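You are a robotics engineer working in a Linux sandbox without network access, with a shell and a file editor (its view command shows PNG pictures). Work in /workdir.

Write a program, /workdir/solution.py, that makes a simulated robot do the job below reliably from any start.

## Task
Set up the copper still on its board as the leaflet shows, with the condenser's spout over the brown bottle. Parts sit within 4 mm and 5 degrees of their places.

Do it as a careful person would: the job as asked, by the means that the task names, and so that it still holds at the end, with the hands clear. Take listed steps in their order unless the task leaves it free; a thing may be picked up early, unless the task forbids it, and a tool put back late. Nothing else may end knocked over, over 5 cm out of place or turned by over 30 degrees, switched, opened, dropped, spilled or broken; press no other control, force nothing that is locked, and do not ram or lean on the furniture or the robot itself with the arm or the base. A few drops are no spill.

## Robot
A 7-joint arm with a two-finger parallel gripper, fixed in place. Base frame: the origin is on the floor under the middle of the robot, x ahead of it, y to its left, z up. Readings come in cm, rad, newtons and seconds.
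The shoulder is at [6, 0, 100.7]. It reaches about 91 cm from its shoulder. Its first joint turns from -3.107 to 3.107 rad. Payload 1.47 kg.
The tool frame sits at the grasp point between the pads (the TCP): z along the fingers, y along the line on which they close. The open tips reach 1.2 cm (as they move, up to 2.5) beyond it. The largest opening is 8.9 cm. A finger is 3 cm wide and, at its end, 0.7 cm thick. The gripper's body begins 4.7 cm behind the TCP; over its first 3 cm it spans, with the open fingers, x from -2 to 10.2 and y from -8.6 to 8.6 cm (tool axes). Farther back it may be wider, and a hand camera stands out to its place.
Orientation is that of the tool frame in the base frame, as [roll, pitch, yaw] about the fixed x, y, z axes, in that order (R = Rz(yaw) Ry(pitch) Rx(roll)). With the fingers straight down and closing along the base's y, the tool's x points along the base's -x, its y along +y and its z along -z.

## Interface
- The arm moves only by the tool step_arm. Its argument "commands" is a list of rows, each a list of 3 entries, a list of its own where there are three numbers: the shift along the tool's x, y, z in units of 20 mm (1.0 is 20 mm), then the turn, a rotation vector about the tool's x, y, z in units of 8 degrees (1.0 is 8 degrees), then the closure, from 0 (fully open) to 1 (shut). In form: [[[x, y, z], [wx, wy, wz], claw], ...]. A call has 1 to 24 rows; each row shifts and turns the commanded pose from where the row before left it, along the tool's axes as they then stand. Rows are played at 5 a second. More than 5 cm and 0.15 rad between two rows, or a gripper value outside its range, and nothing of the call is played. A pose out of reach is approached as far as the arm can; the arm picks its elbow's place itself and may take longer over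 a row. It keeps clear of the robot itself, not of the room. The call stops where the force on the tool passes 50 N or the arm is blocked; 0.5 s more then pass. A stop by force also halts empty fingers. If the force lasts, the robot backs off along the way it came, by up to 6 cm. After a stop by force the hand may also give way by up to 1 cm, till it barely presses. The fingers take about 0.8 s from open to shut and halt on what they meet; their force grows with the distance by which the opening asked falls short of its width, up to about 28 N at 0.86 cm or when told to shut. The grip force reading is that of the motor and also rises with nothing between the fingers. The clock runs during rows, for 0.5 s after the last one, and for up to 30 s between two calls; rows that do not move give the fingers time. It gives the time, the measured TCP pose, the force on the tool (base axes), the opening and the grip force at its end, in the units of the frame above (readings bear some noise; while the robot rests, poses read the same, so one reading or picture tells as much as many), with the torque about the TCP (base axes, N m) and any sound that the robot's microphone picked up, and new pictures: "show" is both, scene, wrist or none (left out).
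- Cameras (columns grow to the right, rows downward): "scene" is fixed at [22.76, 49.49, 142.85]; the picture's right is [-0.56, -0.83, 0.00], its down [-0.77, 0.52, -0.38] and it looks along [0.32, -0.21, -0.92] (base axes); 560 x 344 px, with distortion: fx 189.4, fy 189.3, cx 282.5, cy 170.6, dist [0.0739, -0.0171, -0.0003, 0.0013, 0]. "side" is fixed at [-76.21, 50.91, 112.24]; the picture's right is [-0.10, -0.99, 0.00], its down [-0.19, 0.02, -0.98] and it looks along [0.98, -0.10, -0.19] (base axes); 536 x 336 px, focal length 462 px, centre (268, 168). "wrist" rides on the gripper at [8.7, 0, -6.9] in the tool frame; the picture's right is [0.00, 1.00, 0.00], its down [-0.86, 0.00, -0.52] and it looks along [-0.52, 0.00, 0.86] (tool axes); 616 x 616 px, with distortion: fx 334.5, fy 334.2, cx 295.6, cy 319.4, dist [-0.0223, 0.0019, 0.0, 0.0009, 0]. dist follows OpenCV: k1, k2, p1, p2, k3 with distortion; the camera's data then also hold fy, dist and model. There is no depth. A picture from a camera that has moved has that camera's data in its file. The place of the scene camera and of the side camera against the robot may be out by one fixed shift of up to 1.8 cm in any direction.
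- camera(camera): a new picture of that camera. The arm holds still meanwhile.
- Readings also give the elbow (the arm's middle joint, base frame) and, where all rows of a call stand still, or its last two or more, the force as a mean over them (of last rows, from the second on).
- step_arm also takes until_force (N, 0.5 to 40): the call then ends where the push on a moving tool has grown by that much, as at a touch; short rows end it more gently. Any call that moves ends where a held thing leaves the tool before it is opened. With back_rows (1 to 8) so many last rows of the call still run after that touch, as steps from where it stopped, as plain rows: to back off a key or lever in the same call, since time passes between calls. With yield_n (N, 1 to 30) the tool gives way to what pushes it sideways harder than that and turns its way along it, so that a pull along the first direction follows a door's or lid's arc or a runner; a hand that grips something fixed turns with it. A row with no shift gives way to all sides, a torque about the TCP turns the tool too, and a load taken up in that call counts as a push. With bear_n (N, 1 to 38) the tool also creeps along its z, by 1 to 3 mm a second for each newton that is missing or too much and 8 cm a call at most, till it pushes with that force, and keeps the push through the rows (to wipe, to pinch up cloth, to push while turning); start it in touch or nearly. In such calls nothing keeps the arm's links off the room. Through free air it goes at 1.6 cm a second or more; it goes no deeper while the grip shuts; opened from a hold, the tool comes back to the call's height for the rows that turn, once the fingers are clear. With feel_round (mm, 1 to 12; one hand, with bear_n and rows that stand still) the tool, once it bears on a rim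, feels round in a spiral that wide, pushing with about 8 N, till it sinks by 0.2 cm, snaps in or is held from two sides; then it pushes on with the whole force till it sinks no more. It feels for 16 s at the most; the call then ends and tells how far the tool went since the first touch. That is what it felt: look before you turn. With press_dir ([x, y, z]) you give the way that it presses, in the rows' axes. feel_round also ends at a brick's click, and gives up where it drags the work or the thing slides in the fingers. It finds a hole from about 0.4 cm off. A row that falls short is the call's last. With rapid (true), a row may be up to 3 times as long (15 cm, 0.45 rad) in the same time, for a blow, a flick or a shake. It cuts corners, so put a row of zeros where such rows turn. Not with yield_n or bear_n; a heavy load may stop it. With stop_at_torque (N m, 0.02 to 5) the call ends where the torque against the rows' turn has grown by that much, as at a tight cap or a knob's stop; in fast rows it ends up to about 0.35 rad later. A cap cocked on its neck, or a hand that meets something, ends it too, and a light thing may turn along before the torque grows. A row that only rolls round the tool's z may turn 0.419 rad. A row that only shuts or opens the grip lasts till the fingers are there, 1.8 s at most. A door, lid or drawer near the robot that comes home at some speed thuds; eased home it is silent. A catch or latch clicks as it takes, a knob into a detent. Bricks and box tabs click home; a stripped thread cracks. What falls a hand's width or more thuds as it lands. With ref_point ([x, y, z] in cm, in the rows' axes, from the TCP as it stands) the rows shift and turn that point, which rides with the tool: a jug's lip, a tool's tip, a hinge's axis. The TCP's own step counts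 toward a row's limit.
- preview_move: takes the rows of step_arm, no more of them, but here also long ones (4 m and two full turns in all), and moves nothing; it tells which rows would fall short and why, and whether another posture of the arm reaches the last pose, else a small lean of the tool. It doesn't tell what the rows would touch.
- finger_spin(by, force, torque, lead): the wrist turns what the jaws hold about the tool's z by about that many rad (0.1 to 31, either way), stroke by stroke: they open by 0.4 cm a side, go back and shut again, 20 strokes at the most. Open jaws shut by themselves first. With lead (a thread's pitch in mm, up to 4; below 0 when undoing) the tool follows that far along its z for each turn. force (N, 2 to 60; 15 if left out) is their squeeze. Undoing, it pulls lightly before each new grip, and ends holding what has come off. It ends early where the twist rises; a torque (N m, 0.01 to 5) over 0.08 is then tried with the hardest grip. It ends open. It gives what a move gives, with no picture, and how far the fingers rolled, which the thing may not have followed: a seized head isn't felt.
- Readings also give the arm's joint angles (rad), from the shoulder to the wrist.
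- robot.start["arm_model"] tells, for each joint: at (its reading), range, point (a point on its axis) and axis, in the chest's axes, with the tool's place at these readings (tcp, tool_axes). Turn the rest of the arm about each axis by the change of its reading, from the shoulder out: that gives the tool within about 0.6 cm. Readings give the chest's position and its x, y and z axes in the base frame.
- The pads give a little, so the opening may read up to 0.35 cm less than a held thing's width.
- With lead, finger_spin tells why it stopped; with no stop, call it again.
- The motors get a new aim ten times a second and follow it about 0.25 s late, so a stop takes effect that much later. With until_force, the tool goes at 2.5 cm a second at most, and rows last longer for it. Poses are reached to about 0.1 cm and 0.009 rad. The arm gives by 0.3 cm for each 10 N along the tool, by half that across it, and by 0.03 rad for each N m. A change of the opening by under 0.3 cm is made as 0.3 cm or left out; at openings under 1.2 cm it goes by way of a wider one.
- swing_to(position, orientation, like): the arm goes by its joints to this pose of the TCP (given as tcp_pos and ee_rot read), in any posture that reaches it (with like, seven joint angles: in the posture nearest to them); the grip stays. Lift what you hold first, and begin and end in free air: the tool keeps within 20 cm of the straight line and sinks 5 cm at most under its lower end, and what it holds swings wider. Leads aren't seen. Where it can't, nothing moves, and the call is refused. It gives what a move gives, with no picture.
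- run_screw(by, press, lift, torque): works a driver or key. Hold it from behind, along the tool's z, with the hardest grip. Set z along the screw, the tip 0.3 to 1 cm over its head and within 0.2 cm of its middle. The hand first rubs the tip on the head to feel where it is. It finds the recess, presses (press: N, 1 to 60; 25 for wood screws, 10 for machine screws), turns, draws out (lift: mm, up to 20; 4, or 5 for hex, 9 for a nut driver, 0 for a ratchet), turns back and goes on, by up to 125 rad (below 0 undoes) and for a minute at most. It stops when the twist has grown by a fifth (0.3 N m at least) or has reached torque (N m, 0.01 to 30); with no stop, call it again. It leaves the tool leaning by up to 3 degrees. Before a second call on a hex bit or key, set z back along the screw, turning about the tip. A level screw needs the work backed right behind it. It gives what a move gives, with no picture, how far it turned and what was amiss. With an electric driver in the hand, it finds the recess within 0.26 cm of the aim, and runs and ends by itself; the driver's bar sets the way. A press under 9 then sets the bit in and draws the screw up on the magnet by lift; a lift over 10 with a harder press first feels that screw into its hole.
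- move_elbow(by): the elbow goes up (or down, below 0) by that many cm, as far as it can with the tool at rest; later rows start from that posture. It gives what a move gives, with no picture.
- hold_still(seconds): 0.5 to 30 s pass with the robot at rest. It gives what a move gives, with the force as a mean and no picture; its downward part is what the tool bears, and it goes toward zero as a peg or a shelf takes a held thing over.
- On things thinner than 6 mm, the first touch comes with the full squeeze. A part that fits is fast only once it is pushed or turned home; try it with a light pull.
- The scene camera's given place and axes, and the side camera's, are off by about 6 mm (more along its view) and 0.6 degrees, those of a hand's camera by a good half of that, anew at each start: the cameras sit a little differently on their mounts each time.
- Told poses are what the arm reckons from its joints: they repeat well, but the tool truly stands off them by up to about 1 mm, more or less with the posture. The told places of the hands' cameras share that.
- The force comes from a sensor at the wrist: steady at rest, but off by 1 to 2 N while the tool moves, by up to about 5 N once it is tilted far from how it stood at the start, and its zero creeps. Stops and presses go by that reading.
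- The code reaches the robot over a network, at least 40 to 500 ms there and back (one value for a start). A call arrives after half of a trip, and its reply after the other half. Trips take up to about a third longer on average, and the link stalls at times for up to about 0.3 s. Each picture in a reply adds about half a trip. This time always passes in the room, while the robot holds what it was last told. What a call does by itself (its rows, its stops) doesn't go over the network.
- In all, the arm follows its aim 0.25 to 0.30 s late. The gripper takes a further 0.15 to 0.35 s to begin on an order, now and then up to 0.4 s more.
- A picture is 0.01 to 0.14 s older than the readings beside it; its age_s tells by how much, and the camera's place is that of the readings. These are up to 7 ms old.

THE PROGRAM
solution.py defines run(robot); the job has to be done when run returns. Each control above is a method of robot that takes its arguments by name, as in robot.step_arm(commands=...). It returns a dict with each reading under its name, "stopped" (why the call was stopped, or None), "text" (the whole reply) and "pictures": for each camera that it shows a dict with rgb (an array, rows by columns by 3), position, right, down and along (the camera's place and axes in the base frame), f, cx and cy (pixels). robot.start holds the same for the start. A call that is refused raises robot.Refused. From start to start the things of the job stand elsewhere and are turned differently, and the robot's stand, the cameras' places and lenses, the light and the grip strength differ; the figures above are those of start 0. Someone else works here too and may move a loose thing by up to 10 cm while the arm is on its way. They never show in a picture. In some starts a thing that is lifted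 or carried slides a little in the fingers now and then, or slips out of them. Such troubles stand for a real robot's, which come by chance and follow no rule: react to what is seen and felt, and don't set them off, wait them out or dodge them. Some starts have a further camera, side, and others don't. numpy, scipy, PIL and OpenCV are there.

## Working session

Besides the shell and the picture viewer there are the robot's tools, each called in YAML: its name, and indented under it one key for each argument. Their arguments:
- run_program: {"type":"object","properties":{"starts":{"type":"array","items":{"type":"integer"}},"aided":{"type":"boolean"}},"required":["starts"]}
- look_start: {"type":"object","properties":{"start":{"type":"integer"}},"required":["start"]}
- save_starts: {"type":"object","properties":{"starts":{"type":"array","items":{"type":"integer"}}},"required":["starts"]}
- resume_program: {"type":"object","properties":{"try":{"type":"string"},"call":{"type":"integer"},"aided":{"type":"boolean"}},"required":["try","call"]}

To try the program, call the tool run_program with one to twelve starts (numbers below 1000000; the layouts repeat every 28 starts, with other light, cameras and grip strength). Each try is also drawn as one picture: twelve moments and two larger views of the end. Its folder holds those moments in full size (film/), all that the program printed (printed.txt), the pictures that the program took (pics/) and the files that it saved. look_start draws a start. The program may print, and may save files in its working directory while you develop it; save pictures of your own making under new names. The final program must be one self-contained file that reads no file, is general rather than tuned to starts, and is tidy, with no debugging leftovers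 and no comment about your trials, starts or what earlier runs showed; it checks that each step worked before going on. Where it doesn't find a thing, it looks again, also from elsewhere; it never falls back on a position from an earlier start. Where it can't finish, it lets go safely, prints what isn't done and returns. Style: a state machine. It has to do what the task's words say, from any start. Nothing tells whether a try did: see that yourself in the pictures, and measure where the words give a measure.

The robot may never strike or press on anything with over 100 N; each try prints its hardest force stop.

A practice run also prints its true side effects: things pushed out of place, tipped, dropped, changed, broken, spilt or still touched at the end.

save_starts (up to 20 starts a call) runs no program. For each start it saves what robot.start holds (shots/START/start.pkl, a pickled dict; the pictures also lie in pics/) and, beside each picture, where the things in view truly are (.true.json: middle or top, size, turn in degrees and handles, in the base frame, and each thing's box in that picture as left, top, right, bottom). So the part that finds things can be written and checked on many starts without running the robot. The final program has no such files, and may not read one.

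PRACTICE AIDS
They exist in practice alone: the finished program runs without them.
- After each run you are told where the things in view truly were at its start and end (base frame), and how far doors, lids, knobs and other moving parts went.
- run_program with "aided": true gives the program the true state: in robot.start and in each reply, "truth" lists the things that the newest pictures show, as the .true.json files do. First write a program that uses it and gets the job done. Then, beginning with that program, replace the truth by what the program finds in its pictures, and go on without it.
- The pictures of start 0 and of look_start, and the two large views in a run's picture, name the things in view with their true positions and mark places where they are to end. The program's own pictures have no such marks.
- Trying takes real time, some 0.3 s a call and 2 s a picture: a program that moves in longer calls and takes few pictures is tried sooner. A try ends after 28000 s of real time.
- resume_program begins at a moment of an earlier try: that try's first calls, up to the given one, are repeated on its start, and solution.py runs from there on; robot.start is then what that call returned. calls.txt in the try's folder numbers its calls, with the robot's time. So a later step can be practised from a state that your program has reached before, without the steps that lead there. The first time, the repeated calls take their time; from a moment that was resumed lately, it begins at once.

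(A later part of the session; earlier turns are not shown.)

View /workdir/view/wrist0.jpg

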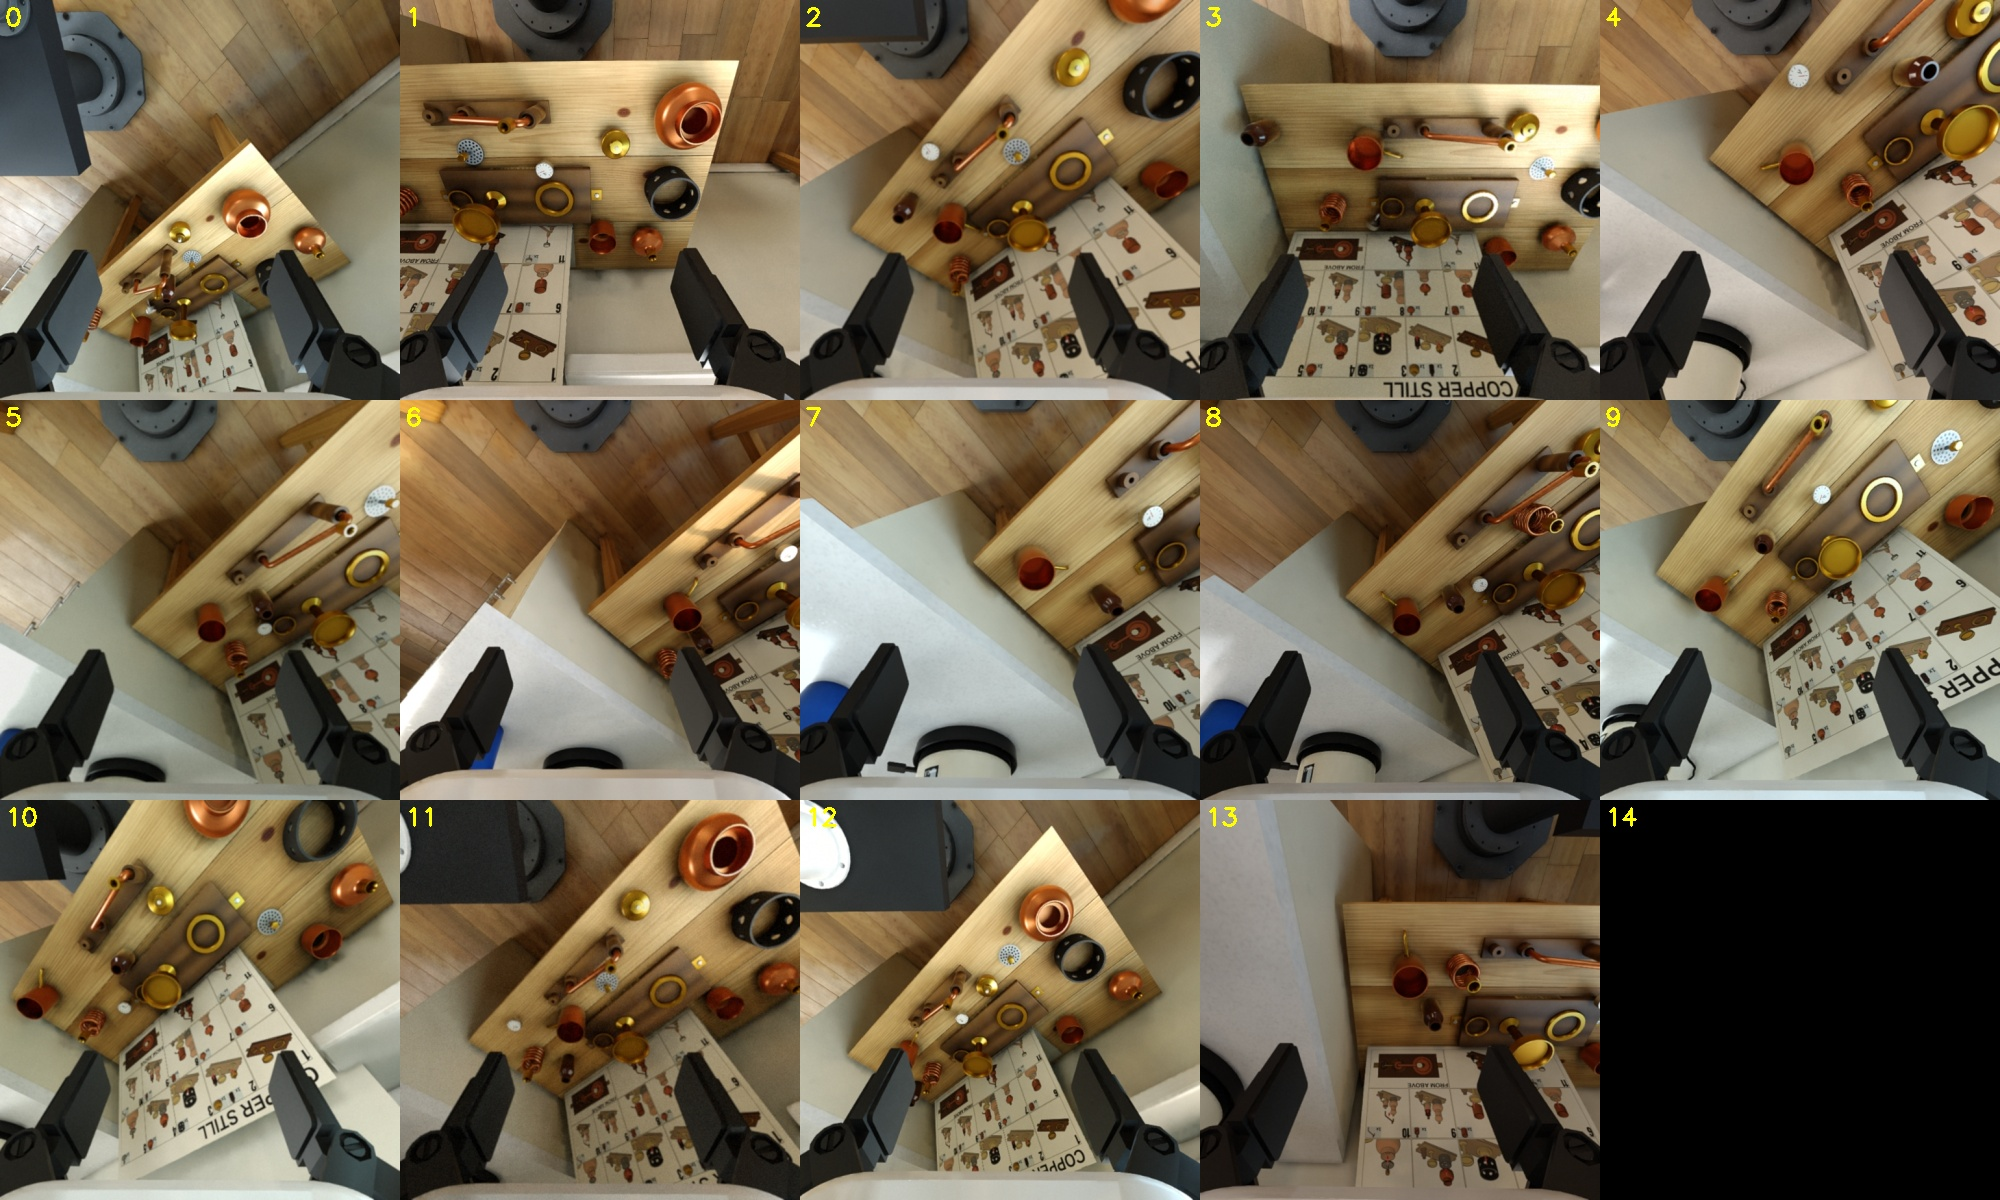

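View /workdir/view/scene0.jpg

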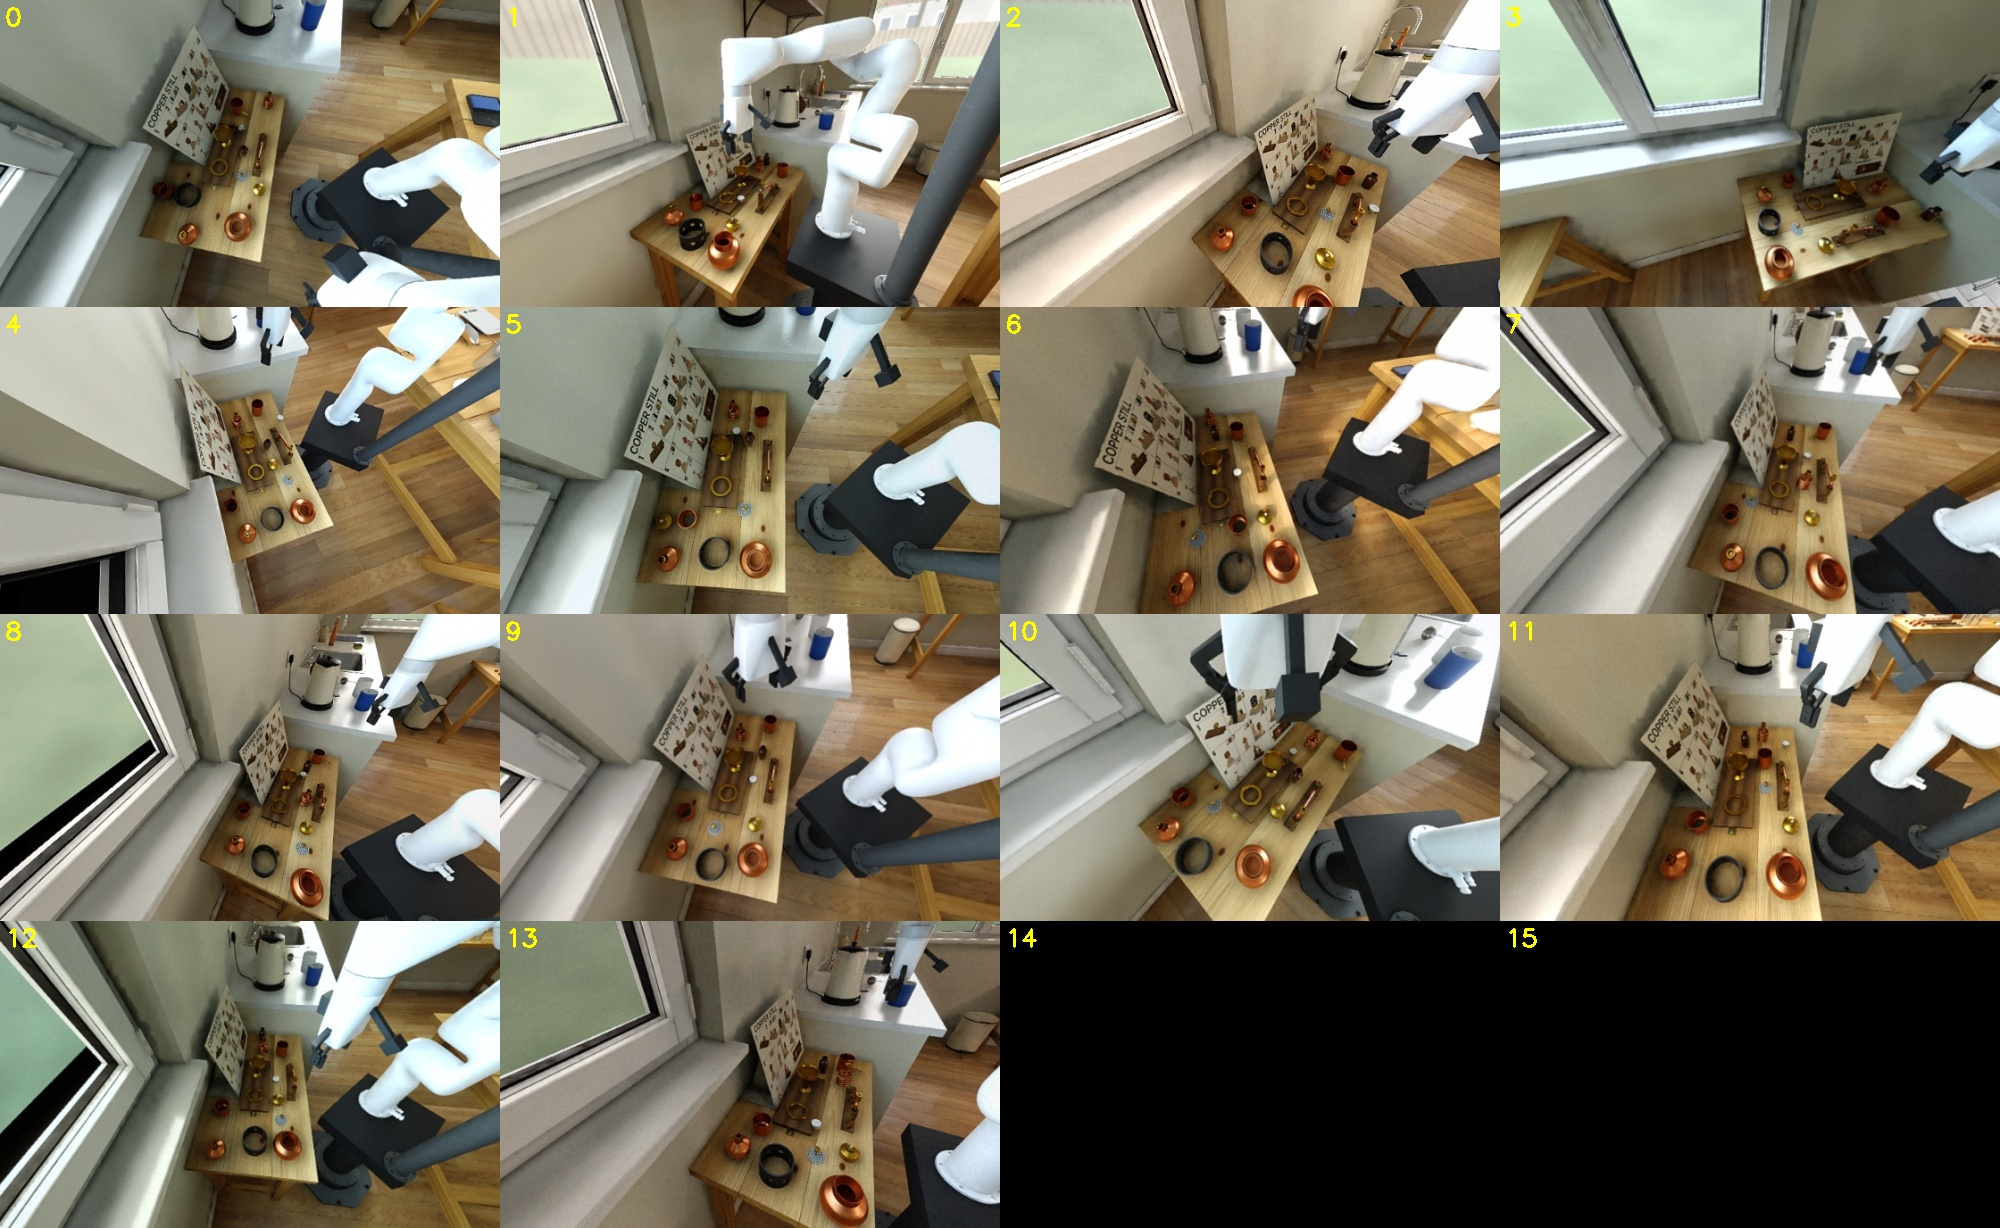

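```bash
cd /workdir; cat > tools/base.py <<'E'
import numpy as np, cv2, pickle, json
from scipy.spatial.transform import Rotation as Rot
def pose(r): return np.array(r['tcp_pos'],float), Rot.from_euler('xyz',r['ee_rot']).as_matrix()
def rows_to(p0,R0,p1,R1,claw,step=3.0,turn=0.13):
    rv=Rot.from_matrix(R0.T@R1).as_rotvec()
    n=int(max(1,np.ceil(np.linalg.norm(p1-p0)/step),np.ceil(np.linalg.norm(rv)/turn)))
    out=[];R=R0
    for i in range(n):
        out.append([(R.T@(p1-p0)/n/2).tolist(),(rv/n/np.radians(8)).tolist(),claw]); R=R@Rot.from_rotvec(rv/n).as_matrix()
    return out
class Arm:
    def __init__(s,robot): s.robot=robot; s.r=robot.start; s.claw=0.0
    def go(s,p,R,show=None,step=3.0,**k):
        p0,R0=pose(s.r); rows=rows_to(p0,R0,np.array(p,float),R,s.claw,step)
        while rows:
            kk=dict(k)
            if show and len(rows)<=24: kk['show']=show
            s.r=s.robot.step_arm(commands=rows[:24],**kk); rows=rows[24:]
            if s.r['stopped']: print('stopped',s.r['stopped']); break
        return s.r
CAM=np.array([8.7,0,-6.9])
def look_pose(target,dist,elev,az):
    """camera looks at target from dist, elevation elev (deg down), heading az"""
    R=Rot.from_euler('z',az,degrees=True).as_matrix()@Rot.from_euler('y',-(90-31.2-elev),degrees=True).as_matrix()@np.diag([-1.,1,-1])
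    al=R@np.array([-0.518,0,0.855])
    return np.array(target)-al*dist-R@CAM,R
E
cat tools/base.py > solution.py; cat >> solution.py <<'E'
def run(robot):
    a=Arm(robot)
    print([ (k) for k in robot.start])
    print(robot.start['truth'])
    D=np.diag([-1.,1,-1])
    a.go([33,-5,106],D)
    print(a.r['text'])
    for t,d in [([61,-11,87],34),([61,0,91],22),([61,-11,91],22),([61,-22,91],22),([58,0,82],24),([58,-11,82],24),([58,-22,82],24)]:
        p,R=look_pose(t,d,38 if t[2]>85 else 50,0)
        a.go(p,R)
        r=robot.camera(camera='wrist')
        print(p,a.r['tcp_pos'],a.r['ee_rot'],list(r.keys()),r['text'])
E
```

```text
(no output)
```

run_program:
  starts: [1]
  aided: true

```text
start 1: the program ran to its end; ended at 15 s after 15 calls; force stops 0; side effects: none; picture: runs/004_start1/film.png
truly, at the start (base frame, cm): spirit burner middle [37.9, 18.3, 75.1], turned 3.0 degrees; stove ring middle [46.7, 28.8, 75.8], turned 91.0 degrees; copper pot middle [33.6, 29.1, 76.9], turned -97.0 degrees; herb sieve middle [39.3, -7.6, 74.8], turned 48.0 degrees; herb column middle [56.8, 16.3, 75.6], turned 151.0 degrees; onion head middle [58.8, 26.1, 76.6], turned -102.0 degrees; receiver bottle middle [47.5, -32.1, 76.6], turned 1.0 degrees; condenser cup middle [36.8, -24.4, 76.3], turned 0.0 degrees; cooling coil middle [48.4, -23.7, 77.5], turned 63.0 degrees; swan neck pipe middle [32.8, -0.1, 79.7], turned -90.0 degrees; dial thermometer middle [41.7, 6.1, 74.8], turned 92.0 degrees; still leaflet middle [61.6, -11.0, 87.5], turned -90.0 degrees
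truly, at the end (base frame, cm): spirit burner middle [37.9, 18.3, 75.1], turned 3.0 degrees; stove ring middle [46.7, 28.8, 75.8], turned 91.0 degrees; copper pot middle [33.6, 29.1, 76.9], turned -97.0 degrees; herb sieve middle [39.3, -7.6, 74.8], turned 48.0 degrees; herb column middle [56.8, 16.3, 75.6], turned 151.0 degrees; onion head middle [58.8, 26.1, 76.6], turned -102.0 degrees; receiver bottle middle [47.5, -32.1, 76.6], turned 1.0 degrees; condenser cup middle [36.8, -24.4, 76.3], turned 0.0 degrees; cooling coil middle [48.4, -23.7, 77.5], turned 63.0 degrees; swan neck pipe middle [32.8, -0.1, 79.7], turned -90.0 degrees; dial thermometer middle [41.7, 6.1, 74.8], turned 92.0 degrees; still leaflet middle [61.6, -11.0, 87.5], turned -90.0 degrees; kettle base middle [46.0, -58.2, 92.1], turned -90.0 degrees; kettle middle [46.0, -61.3, 102.4], turned -90.0 degrees; kettle lid middle [46.1, -58.5, 112.5], turned to -0.0 degrees (shut 0.0, open 82.0); kettle switch middle [36.3, -63.7, 94.8], turned to 0.0 degrees (shut 0.0, open 14.0)
truly, parts that move: kettle lid turns from 0 (shut) to 82 (open) degrees: -0 at the start, -0 to -0 on the way, -0 at the end; kettle switch turns from 0 (shut) to 14 (open) degrees: 0 at the start, 0 to 0 on the way, 0 at the end
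 {'name': 'herb column', 'centre': [56.8, 16.3, 75.6], 'size': [5.7, 5.7, 5.2], 'yaw': 151.0, 'tilt': 0, 'foot_top_z': [73.0, 78.2]}, {'name': 'onion head', 'centre': [58.8, 26.1, 76.6], 'size': [6.9, 6.9, 7.2], 'yaw': -102.0, 'tilt': 0, 'foot_top_z': [73.0, 80.2]}, {'name': 'receiver bottle', 'centre': [47.5, -32.1, 76.6], 'size': [3.7, 3.7, 7.2], 'yaw': 1.0, 'tilt': 0, 'foot_top_z': [73.0, 80.2]}, {'name': 'condenser cup', 'centre': [36.8, -24.4, 76.3], 'size': [9.9, 5.8, 6.6], 'yaw': 0.0, 'tilt': 0, 'foot_top_z': [73.0, 79.6]}, {'name': 'cooling coil', 'centre': [48.4, -23.7, 77.5], 'size': [4.9, 4.9, 9.0], 'yaw': 63.0, 'tilt': 0, 'foot_top_z': [73.0, 82.0]}, {'name': 'swan neck pipe', 'centre': [32.8, -0.1, 79.7], 'size': [12.7, 1.6, 11.8], 'yaw': -90.0, 'tilt': 0, 'foot_top_z': [73.8, 85.6]}, {'name': 'dial thermometer', 'centre': [41.7, 6.1, 74.8], 'size': [3.0, 3.0, 3.7], 'yaw': 92.0, 'tilt': 0, 'foot_top_z': [73.0, 76.7]}, {'name': 'still leaflet', 'centre': [61.6, -11.0, 87.5], 'size': [42.0, 13.6, 29.0], 'yaw': -90.0, 'tilt': 0, 'foot_top_z': [73.0, 102.0]}]
time_s: 2.0
tcp_pos: [32.96, -5.03, 106.0]
ee_rot: [-3.142, 0.002, 3.14]
wrist_force: [0.2, -0.1, -0.1]
torque: [0.01, 0.03, -0.01]
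grip_width: 8.87
grip_force: 0.0
joint angles: [0.843, -0.969, -0.614, 2.34, -0.497, 1.658, -2.724]
elbow: [-6.2, -18.2, 120.8]
joints allow a turn about the tool's z of: [6.283, -1.396]
chest position: [-0.0, 0.01, 100.71]
chest axes: [[1.0, 0.0, 0.0], [0.0, 1.0, 0.0], [0.0, 0.0, 1.0]]
[ 44.79611222 -11.         104.560372  ] [44.82, -10.92, 104.55] [-3.138, 0.354, -3.138] ['stopped', 'text', 'taken', 'truth', 'pictures'] taken
[ 54.25038605   0.         101.17640544] [54.36, -0.07, 101.32] [3.136, 0.368, 3.138] ['stopped', 'text', 'taken', 'truth', 'pictures'] taken
[ 54.25038605 -11.         101.17640544] [54.25, -10.97, 101.17] [-3.14, 0.365, -3.142] ['stopped', 'text', 'taken', 'truth', 'pictures'] taken
[ 54.25038605 -22.         101.17640544] [54.23, -21.97, 101.16] [-3.14, 0.366, -3.14] ['stopped', 'text', 'taken', 'truth', 'pictures'] taken
[52.22826459  0.         94.88872741] [52.21, -0.03, 94.96] [-3.141, 0.15, -3.138] ['stopped', 'text', 'taken', 'truth', 'pictures'] taken
[ 52.22826459 -11.          94.88872741] [52.18, -10.98, 94.86] [3.14, 0.152, 3.138] ['stopped', 'text', 'taken', 'truth', 'pictures'] taken
[ 52.22826459 -22.          94.88872741] [52.22, -21.94, 94.93] [3.14, 0.152, 3.142] ['stopped', 'text', 'taken', 'truth', 'pictures'] taken
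```

```bash
cd /workdir; ls runs/004_start1 runs/004_start1/pics runs/004_start1/film; cat runs/004_start1/calls.txt; python3 - <<'E'
import cv2,numpy as np,glob
fs=sorted(glob.glob('/workdir/runs/004_start1/pics/*wrist.png'))
print(fs)
ims=[cv2.rotate(cv2.imread(f),cv2.ROTATE_180) for f in fs]
cv2.imwrite('/workdir/view/a.jpg',np.vstack([np.hstack(ims[-6:-3]),np.hstack(ims[-3:])]),[1,92])
cv2.imwrite('/workdir/view/b.jpg',cv2.resize(ims[-7],None,fx=2,fy=2,interpolation=cv2.INTER_CUBIC),[1,92])
E
```

```text
runs/004_start1:
calls.txt
film
film.png
pics
printed.txt
solution.py

runs/004_start1/film:
00_0s.png
01_0s.png
02_6s.png
03_6s.png
04_6s.png
05_6s.png
06_11s.png
07_11s.png
08_11s.png
09_11s.png
10_15s.png
11_15s.png

runs/004_start1/pics:
000_scene.json
000_scene.png
000_side.json
000_side.png
000_wrist.json
000_wrist.png
003_wrist.json
003_wrist.png
006_wrist.json
006_wrist.png
008_wrist.json
008_wrist.png
010_wrist.json
010_wrist.png
013_wrist.json
013_wrist.png
015_wrist.json
015_wrist.png
017_wrist.json
017_wrist.png
1 2.0 s step_arm
2 3.7 s step_arm
3 3.8 s camera
4 5.7 s step_arm
5 5.8 s camera
6 7.5 s step_arm
7 7.6 s camera
8 9.1 s step_arm
9 9.2 s camera
10 11.5 s step_arm
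11 11.6 s camera
12 13.1 s step_arm
13 13.2 s camera
14 14.7 s step_arm
15 14.8 s camera
['/workdir/runs/004_start1/pics/000_wrist.png', '/workdir/runs/004_start1/pics/003_wrist.png', '/workdir/runs/004_start1/pics/006_wrist.png', '/workdir/runs/004_start1/pics/008_wrist.png', '/workdir/runs/004_start1/pics/010_wrist.png', '/workdir/runs/004_start1/pics/013_wrist.png', '/workdir/runs/004_start1/pics/015_wrist.png', '/workdir/runs/004_start1/pics/017_wrist.png']
```

View /workdir/view/a.jpg

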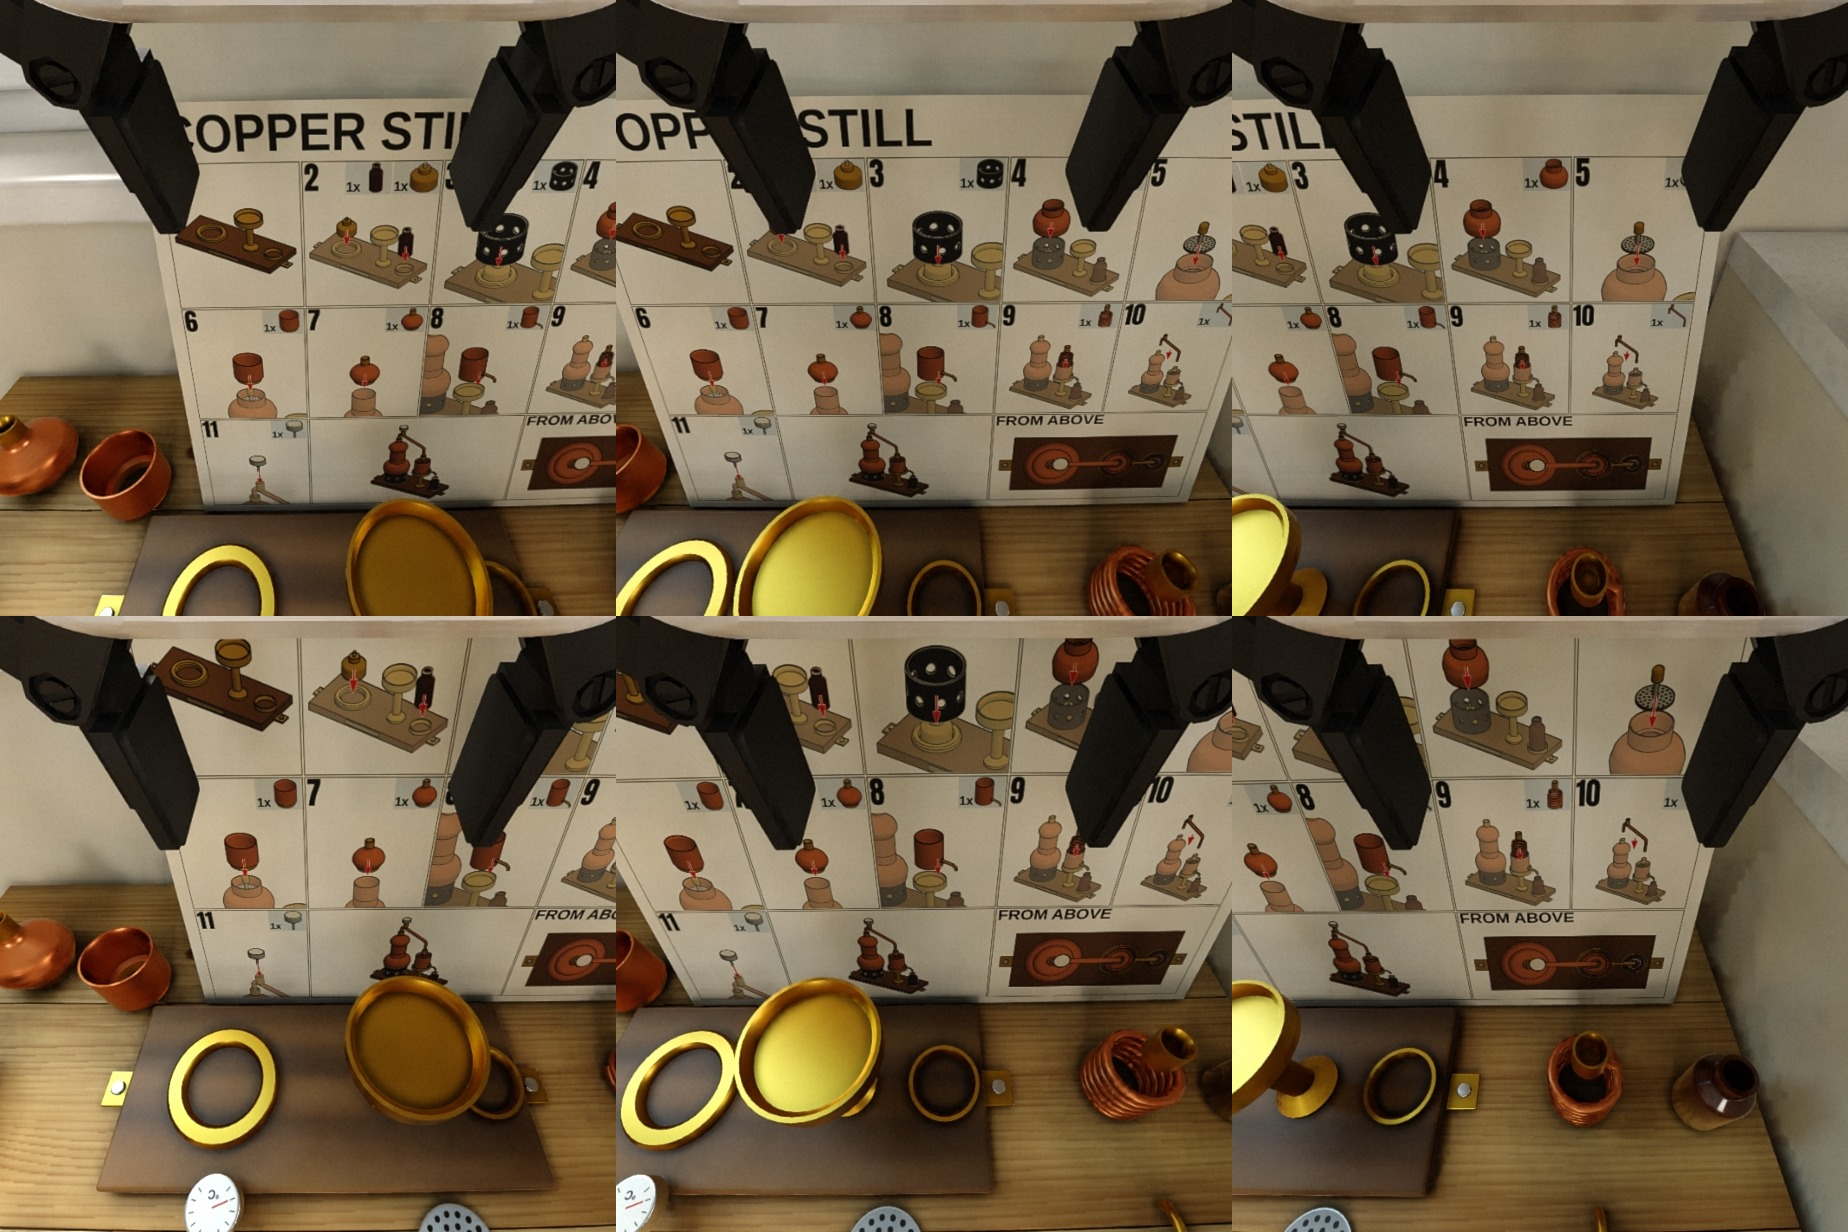

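```bash
cd /workdir; cat tools/base.py > solution.py; cat >> solution.py <<'E'
def run(robot):
    a=Arm(robot)
    D=np.diag([-1.,1,-1])
    T={t['name']:t for t in robot.start['truth']}
    n=[0]
    def snap(tag):
        r=robot.camera(camera='wrist'); n[0]+=1
        pickle.dump(dict(pic=r['pictures']['wrist'],pos=a.r['tcp_pos'],rot=a.r['ee_rot'],tag=tag),open(f'v_{n[0]:02d}_{tag}.pkl','wb'))
    a.go([40,-5,104],D)
    for y in (-24,-14,2):
        a.go([53,y,96],D); a.go([53,y,86.5 if y!=-14 else 88],D); snap('leaf'); a.go([53,y,96],D)
    for name,c in T.items():
        if name=='still leaflet': continue
        c=np.array(c['centre'])
        top=T[name]['foot_top_z'][1]
        # from straight above
        p,R=look_pose([c[0],c[1],top],15,85,0)
        a.go([p[0],p[1],97],R); a.go(p,R); snap(name.split()[-1]+'_top')
        p2,R=look_pose([c[0],c[1],top-2],18,48,0)
        if name in('herb column','onion head','swan neck pipe','copper pot','condenser cup','spirit burner','receiver bottle','cooling coil','stove ring'):
            p2[2]=max(p2[2],top+3)
        else: p2[2]=max(p2[2],88)
        a.go([p[0],p[1],97],R); a.go([p2[0],p2[1],97],R); a.go(p2,R); snap(name.split()[-1]+'_obl'); a.go([p2[0],p2[1],97],R)
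E
```

```text
(no output)
```

run_program:
  starts: [1]
  aided: true

```text
start 1: the program ran to its end; ended at 127 s after 101 calls; force stops 0; side effects: none; picture: runs/005_start1/film.png
truly, at the start (base frame, cm): spirit burner middle [37.9, 18.3, 75.1], turned 3.0 degrees; stove ring middle [46.7, 28.8, 75.8], turned 91.0 degrees; copper pot middle [33.6, 29.1, 76.9], turned -97.0 degrees; herb sieve middle [39.3, -7.6, 74.8], turned 48.0 degrees; herb column middle [56.8, 16.3, 75.6], turned 151.0 degrees; onion head middle [58.8, 26.1, 76.6], turned -102.0 degrees; receiver bottle middle [47.5, -32.1, 76.6], turned 1.0 degrees; condenser cup middle [36.8, -24.4, 76.3], turned 0.0 degrees; cooling coil middle [48.4, -23.7, 77.5], turned 63.0 degrees; swan neck pipe middle [32.8, -0.1, 79.7], turned -90.0 degrees; dial thermometer middle [41.7, 6.1, 74.8], turned 92.0 degrees; still leaflet middle [61.6, -11.0, 87.5], turned -90.0 degrees
truly, at the end (base frame, cm): spirit burner middle [37.9, 18.3, 75.1], turned 3.0 degrees; stove ring middle [46.7, 28.8, 75.8], turned 91.0 degrees; copper pot middle [33.6, 29.1, 76.9], turned -97.0 degrees; herb sieve middle [39.3, -7.6, 74.8], turned 48.0 degrees; herb column middle [56.8, 16.3, 75.6], turned 151.0 degrees; onion head middle [58.8, 26.1, 76.6], turned -102.0 degrees; receiver bottle middle [47.5, -32.1, 76.6], turned 1.0 degrees; condenser cup middle [36.8, -24.4, 76.3], turned 0.0 degrees; cooling coil middle [48.4, -23.7, 77.5], turned 63.0 degrees; swan neck pipe middle [32.8, -0.1, 79.7], turned -90.0 degrees; dial thermometer middle [41.7, 6.1, 74.8], turned 92.0 degrees; still leaflet middle [61.7, -11.0, 87.5], turned -90.0 degrees
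truly, parts that move: kettle lid turns from 0 (shut) to 82 (open) degrees: -0 at the start, -0 to -0 on the way, -0 at the end; kettle switch turns from 0 (shut) to 14 (open) degrees: 0 at the start, 0 to 0 on the way, 0 at the end
stopped stopped in row 12: the arm was blocked (hand on something outside); the commanded pose is now the measured one
stopped stopped in row 3: the arm was blocked (hand on something outside); the commanded pose is now the measured one
```

```bash
cd /workdir; ls runs/005_start1; python3 - <<'E'
import cv2,numpy as np,glob,pickle
fs=sorted(glob.glob('/workdir/runs/005_start1/v_*.pkl'))
V=[pickle.load(open(f,'rb')) for f in fs]
for v in V: print(v['tag'],v['pos'],v['rot'])
def im(v): return cv2.rotate(v['pic']['rgb'][:,:,::-1].copy(),cv2.ROTATE_180)
cv2.imwrite('/workdir/view/a.jpg',np.hstack([im(v) for v in V[:3]]),[1,92])
def crop(v): return im(v)[130:490,130:490]
R=V[3:]
t=[crop(v) for v in R[0::2]]+[crop(R[0])*0]; o=[crop(v) for v in R[1::2]]+[crop(R[0])*0]
cv2.imwrite('/workdir/view/b.jpg',np.vstack([np.hstack(t[:6]),np.hstack(o[:6]),np.hstack(t[6:]),np.hstack(o[6:])]),[1,92])
E
```

```text
calls.txt
film
film.png
pics
printed.txt
solution.py
v_01_leaf.pkl
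v_02_leaf.pkl
v_03_leaf.pkl
v_04_burner_top.pkl
v_05_burner_obl.pkl
v_06_ring_top.pkl
v_07_ring_obl.pkl
v_08_pot_top.pkl
v_09_pot_obl.pkl
v_10_sieve_top.pkl
v_11_sieve_obl.pkl
v_12_column_top.pkl
v_13_column_obl.pkl
v_14_head_top.pkl
v_15_head_obl.pkl
v_16_bottle_top.pkl
v_17_bottle_obl.pkl
v_18_cup_top.pkl
v_19_cup_obl.pkl
v_20_coil_top.pkl
v_21_coil_obl.pkl
v_22_pipe_top.pkl
v_23_pipe_obl.pkl
v_24_thermometer_top.pkl
v_25_thermometer_obl.pkl
leaf [52.86, -24.0, 86.47] [-3.14, 0.0, 3.14]
leaf [53.03, -14.01, 88.0] [3.14, -0.005, -3.138]
leaf [52.96, 2.12, 86.49] [3.141, -0.002, -3.138]
burner_top [41.23, 18.37, 82.1] [3.138, -0.468, 3.14]
burner_obl [35.7, 18.25, 83.59] [-3.138, 0.185, 3.141]
ring_top [50.19, 28.93, 83.39] [3.14, -0.457, -3.138]
ring_obl [44.47, 28.85, 84.89] [-3.14, 0.187, -3.14]
pot_top [37.04, 29.11, 85.77] [3.138, -0.461, 3.14]
pot_obl [31.36, 29.17, 87.04] [-3.14, 0.188, -3.141]
sieve_top [42.69, -7.5, 81.58] [-3.14, -0.456, -3.138]
sieve_obl [37.12, -7.64, 88.06] [-3.138, 0.182, -3.136]
column_top [55.25, 13.39, 94.63] [-3.14, -0.389, 3.136]
column_obl [54.65, 16.2, 84.42] [-3.138, 0.187, -3.142]
head_top [60.77, 24.11, 95.43] [3.138, -0.328, 3.14]
head_obl [56.58, 26.19, 86.35] [-3.14, 0.185, -3.136]
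bottle_top [51.04, -29.68, 94.07] [3.138, -0.429, 3.131]
bottle_obl [45.4, -31.89, 87.72] [-3.095, 0.192, -3.136]
cup_top [40.17, -24.27, 84.44] [3.14, -0.461, -3.136]
cup_obl [34.65, -24.29, 85.78] [3.136, 0.192, -3.142]
coil_top [51.87, -23.68, 86.86] [3.139, -0.454, -3.138]
coil_obl [46.16, -23.79, 88.15] [3.14, 0.185, 3.141]
pipe_top [36.21, -0.09, 90.51] [3.14, -0.457, -3.136]
pipe_obl [30.53, -0.05, 91.88] [-3.142, 0.183, 3.14]
thermometer_top [45.02, 6.11, 81.59] [3.14, -0.463, 3.14]
thermometer_obl [39.43, 6.15, 88.01] [-3.138, 0.187, -3.14]
```

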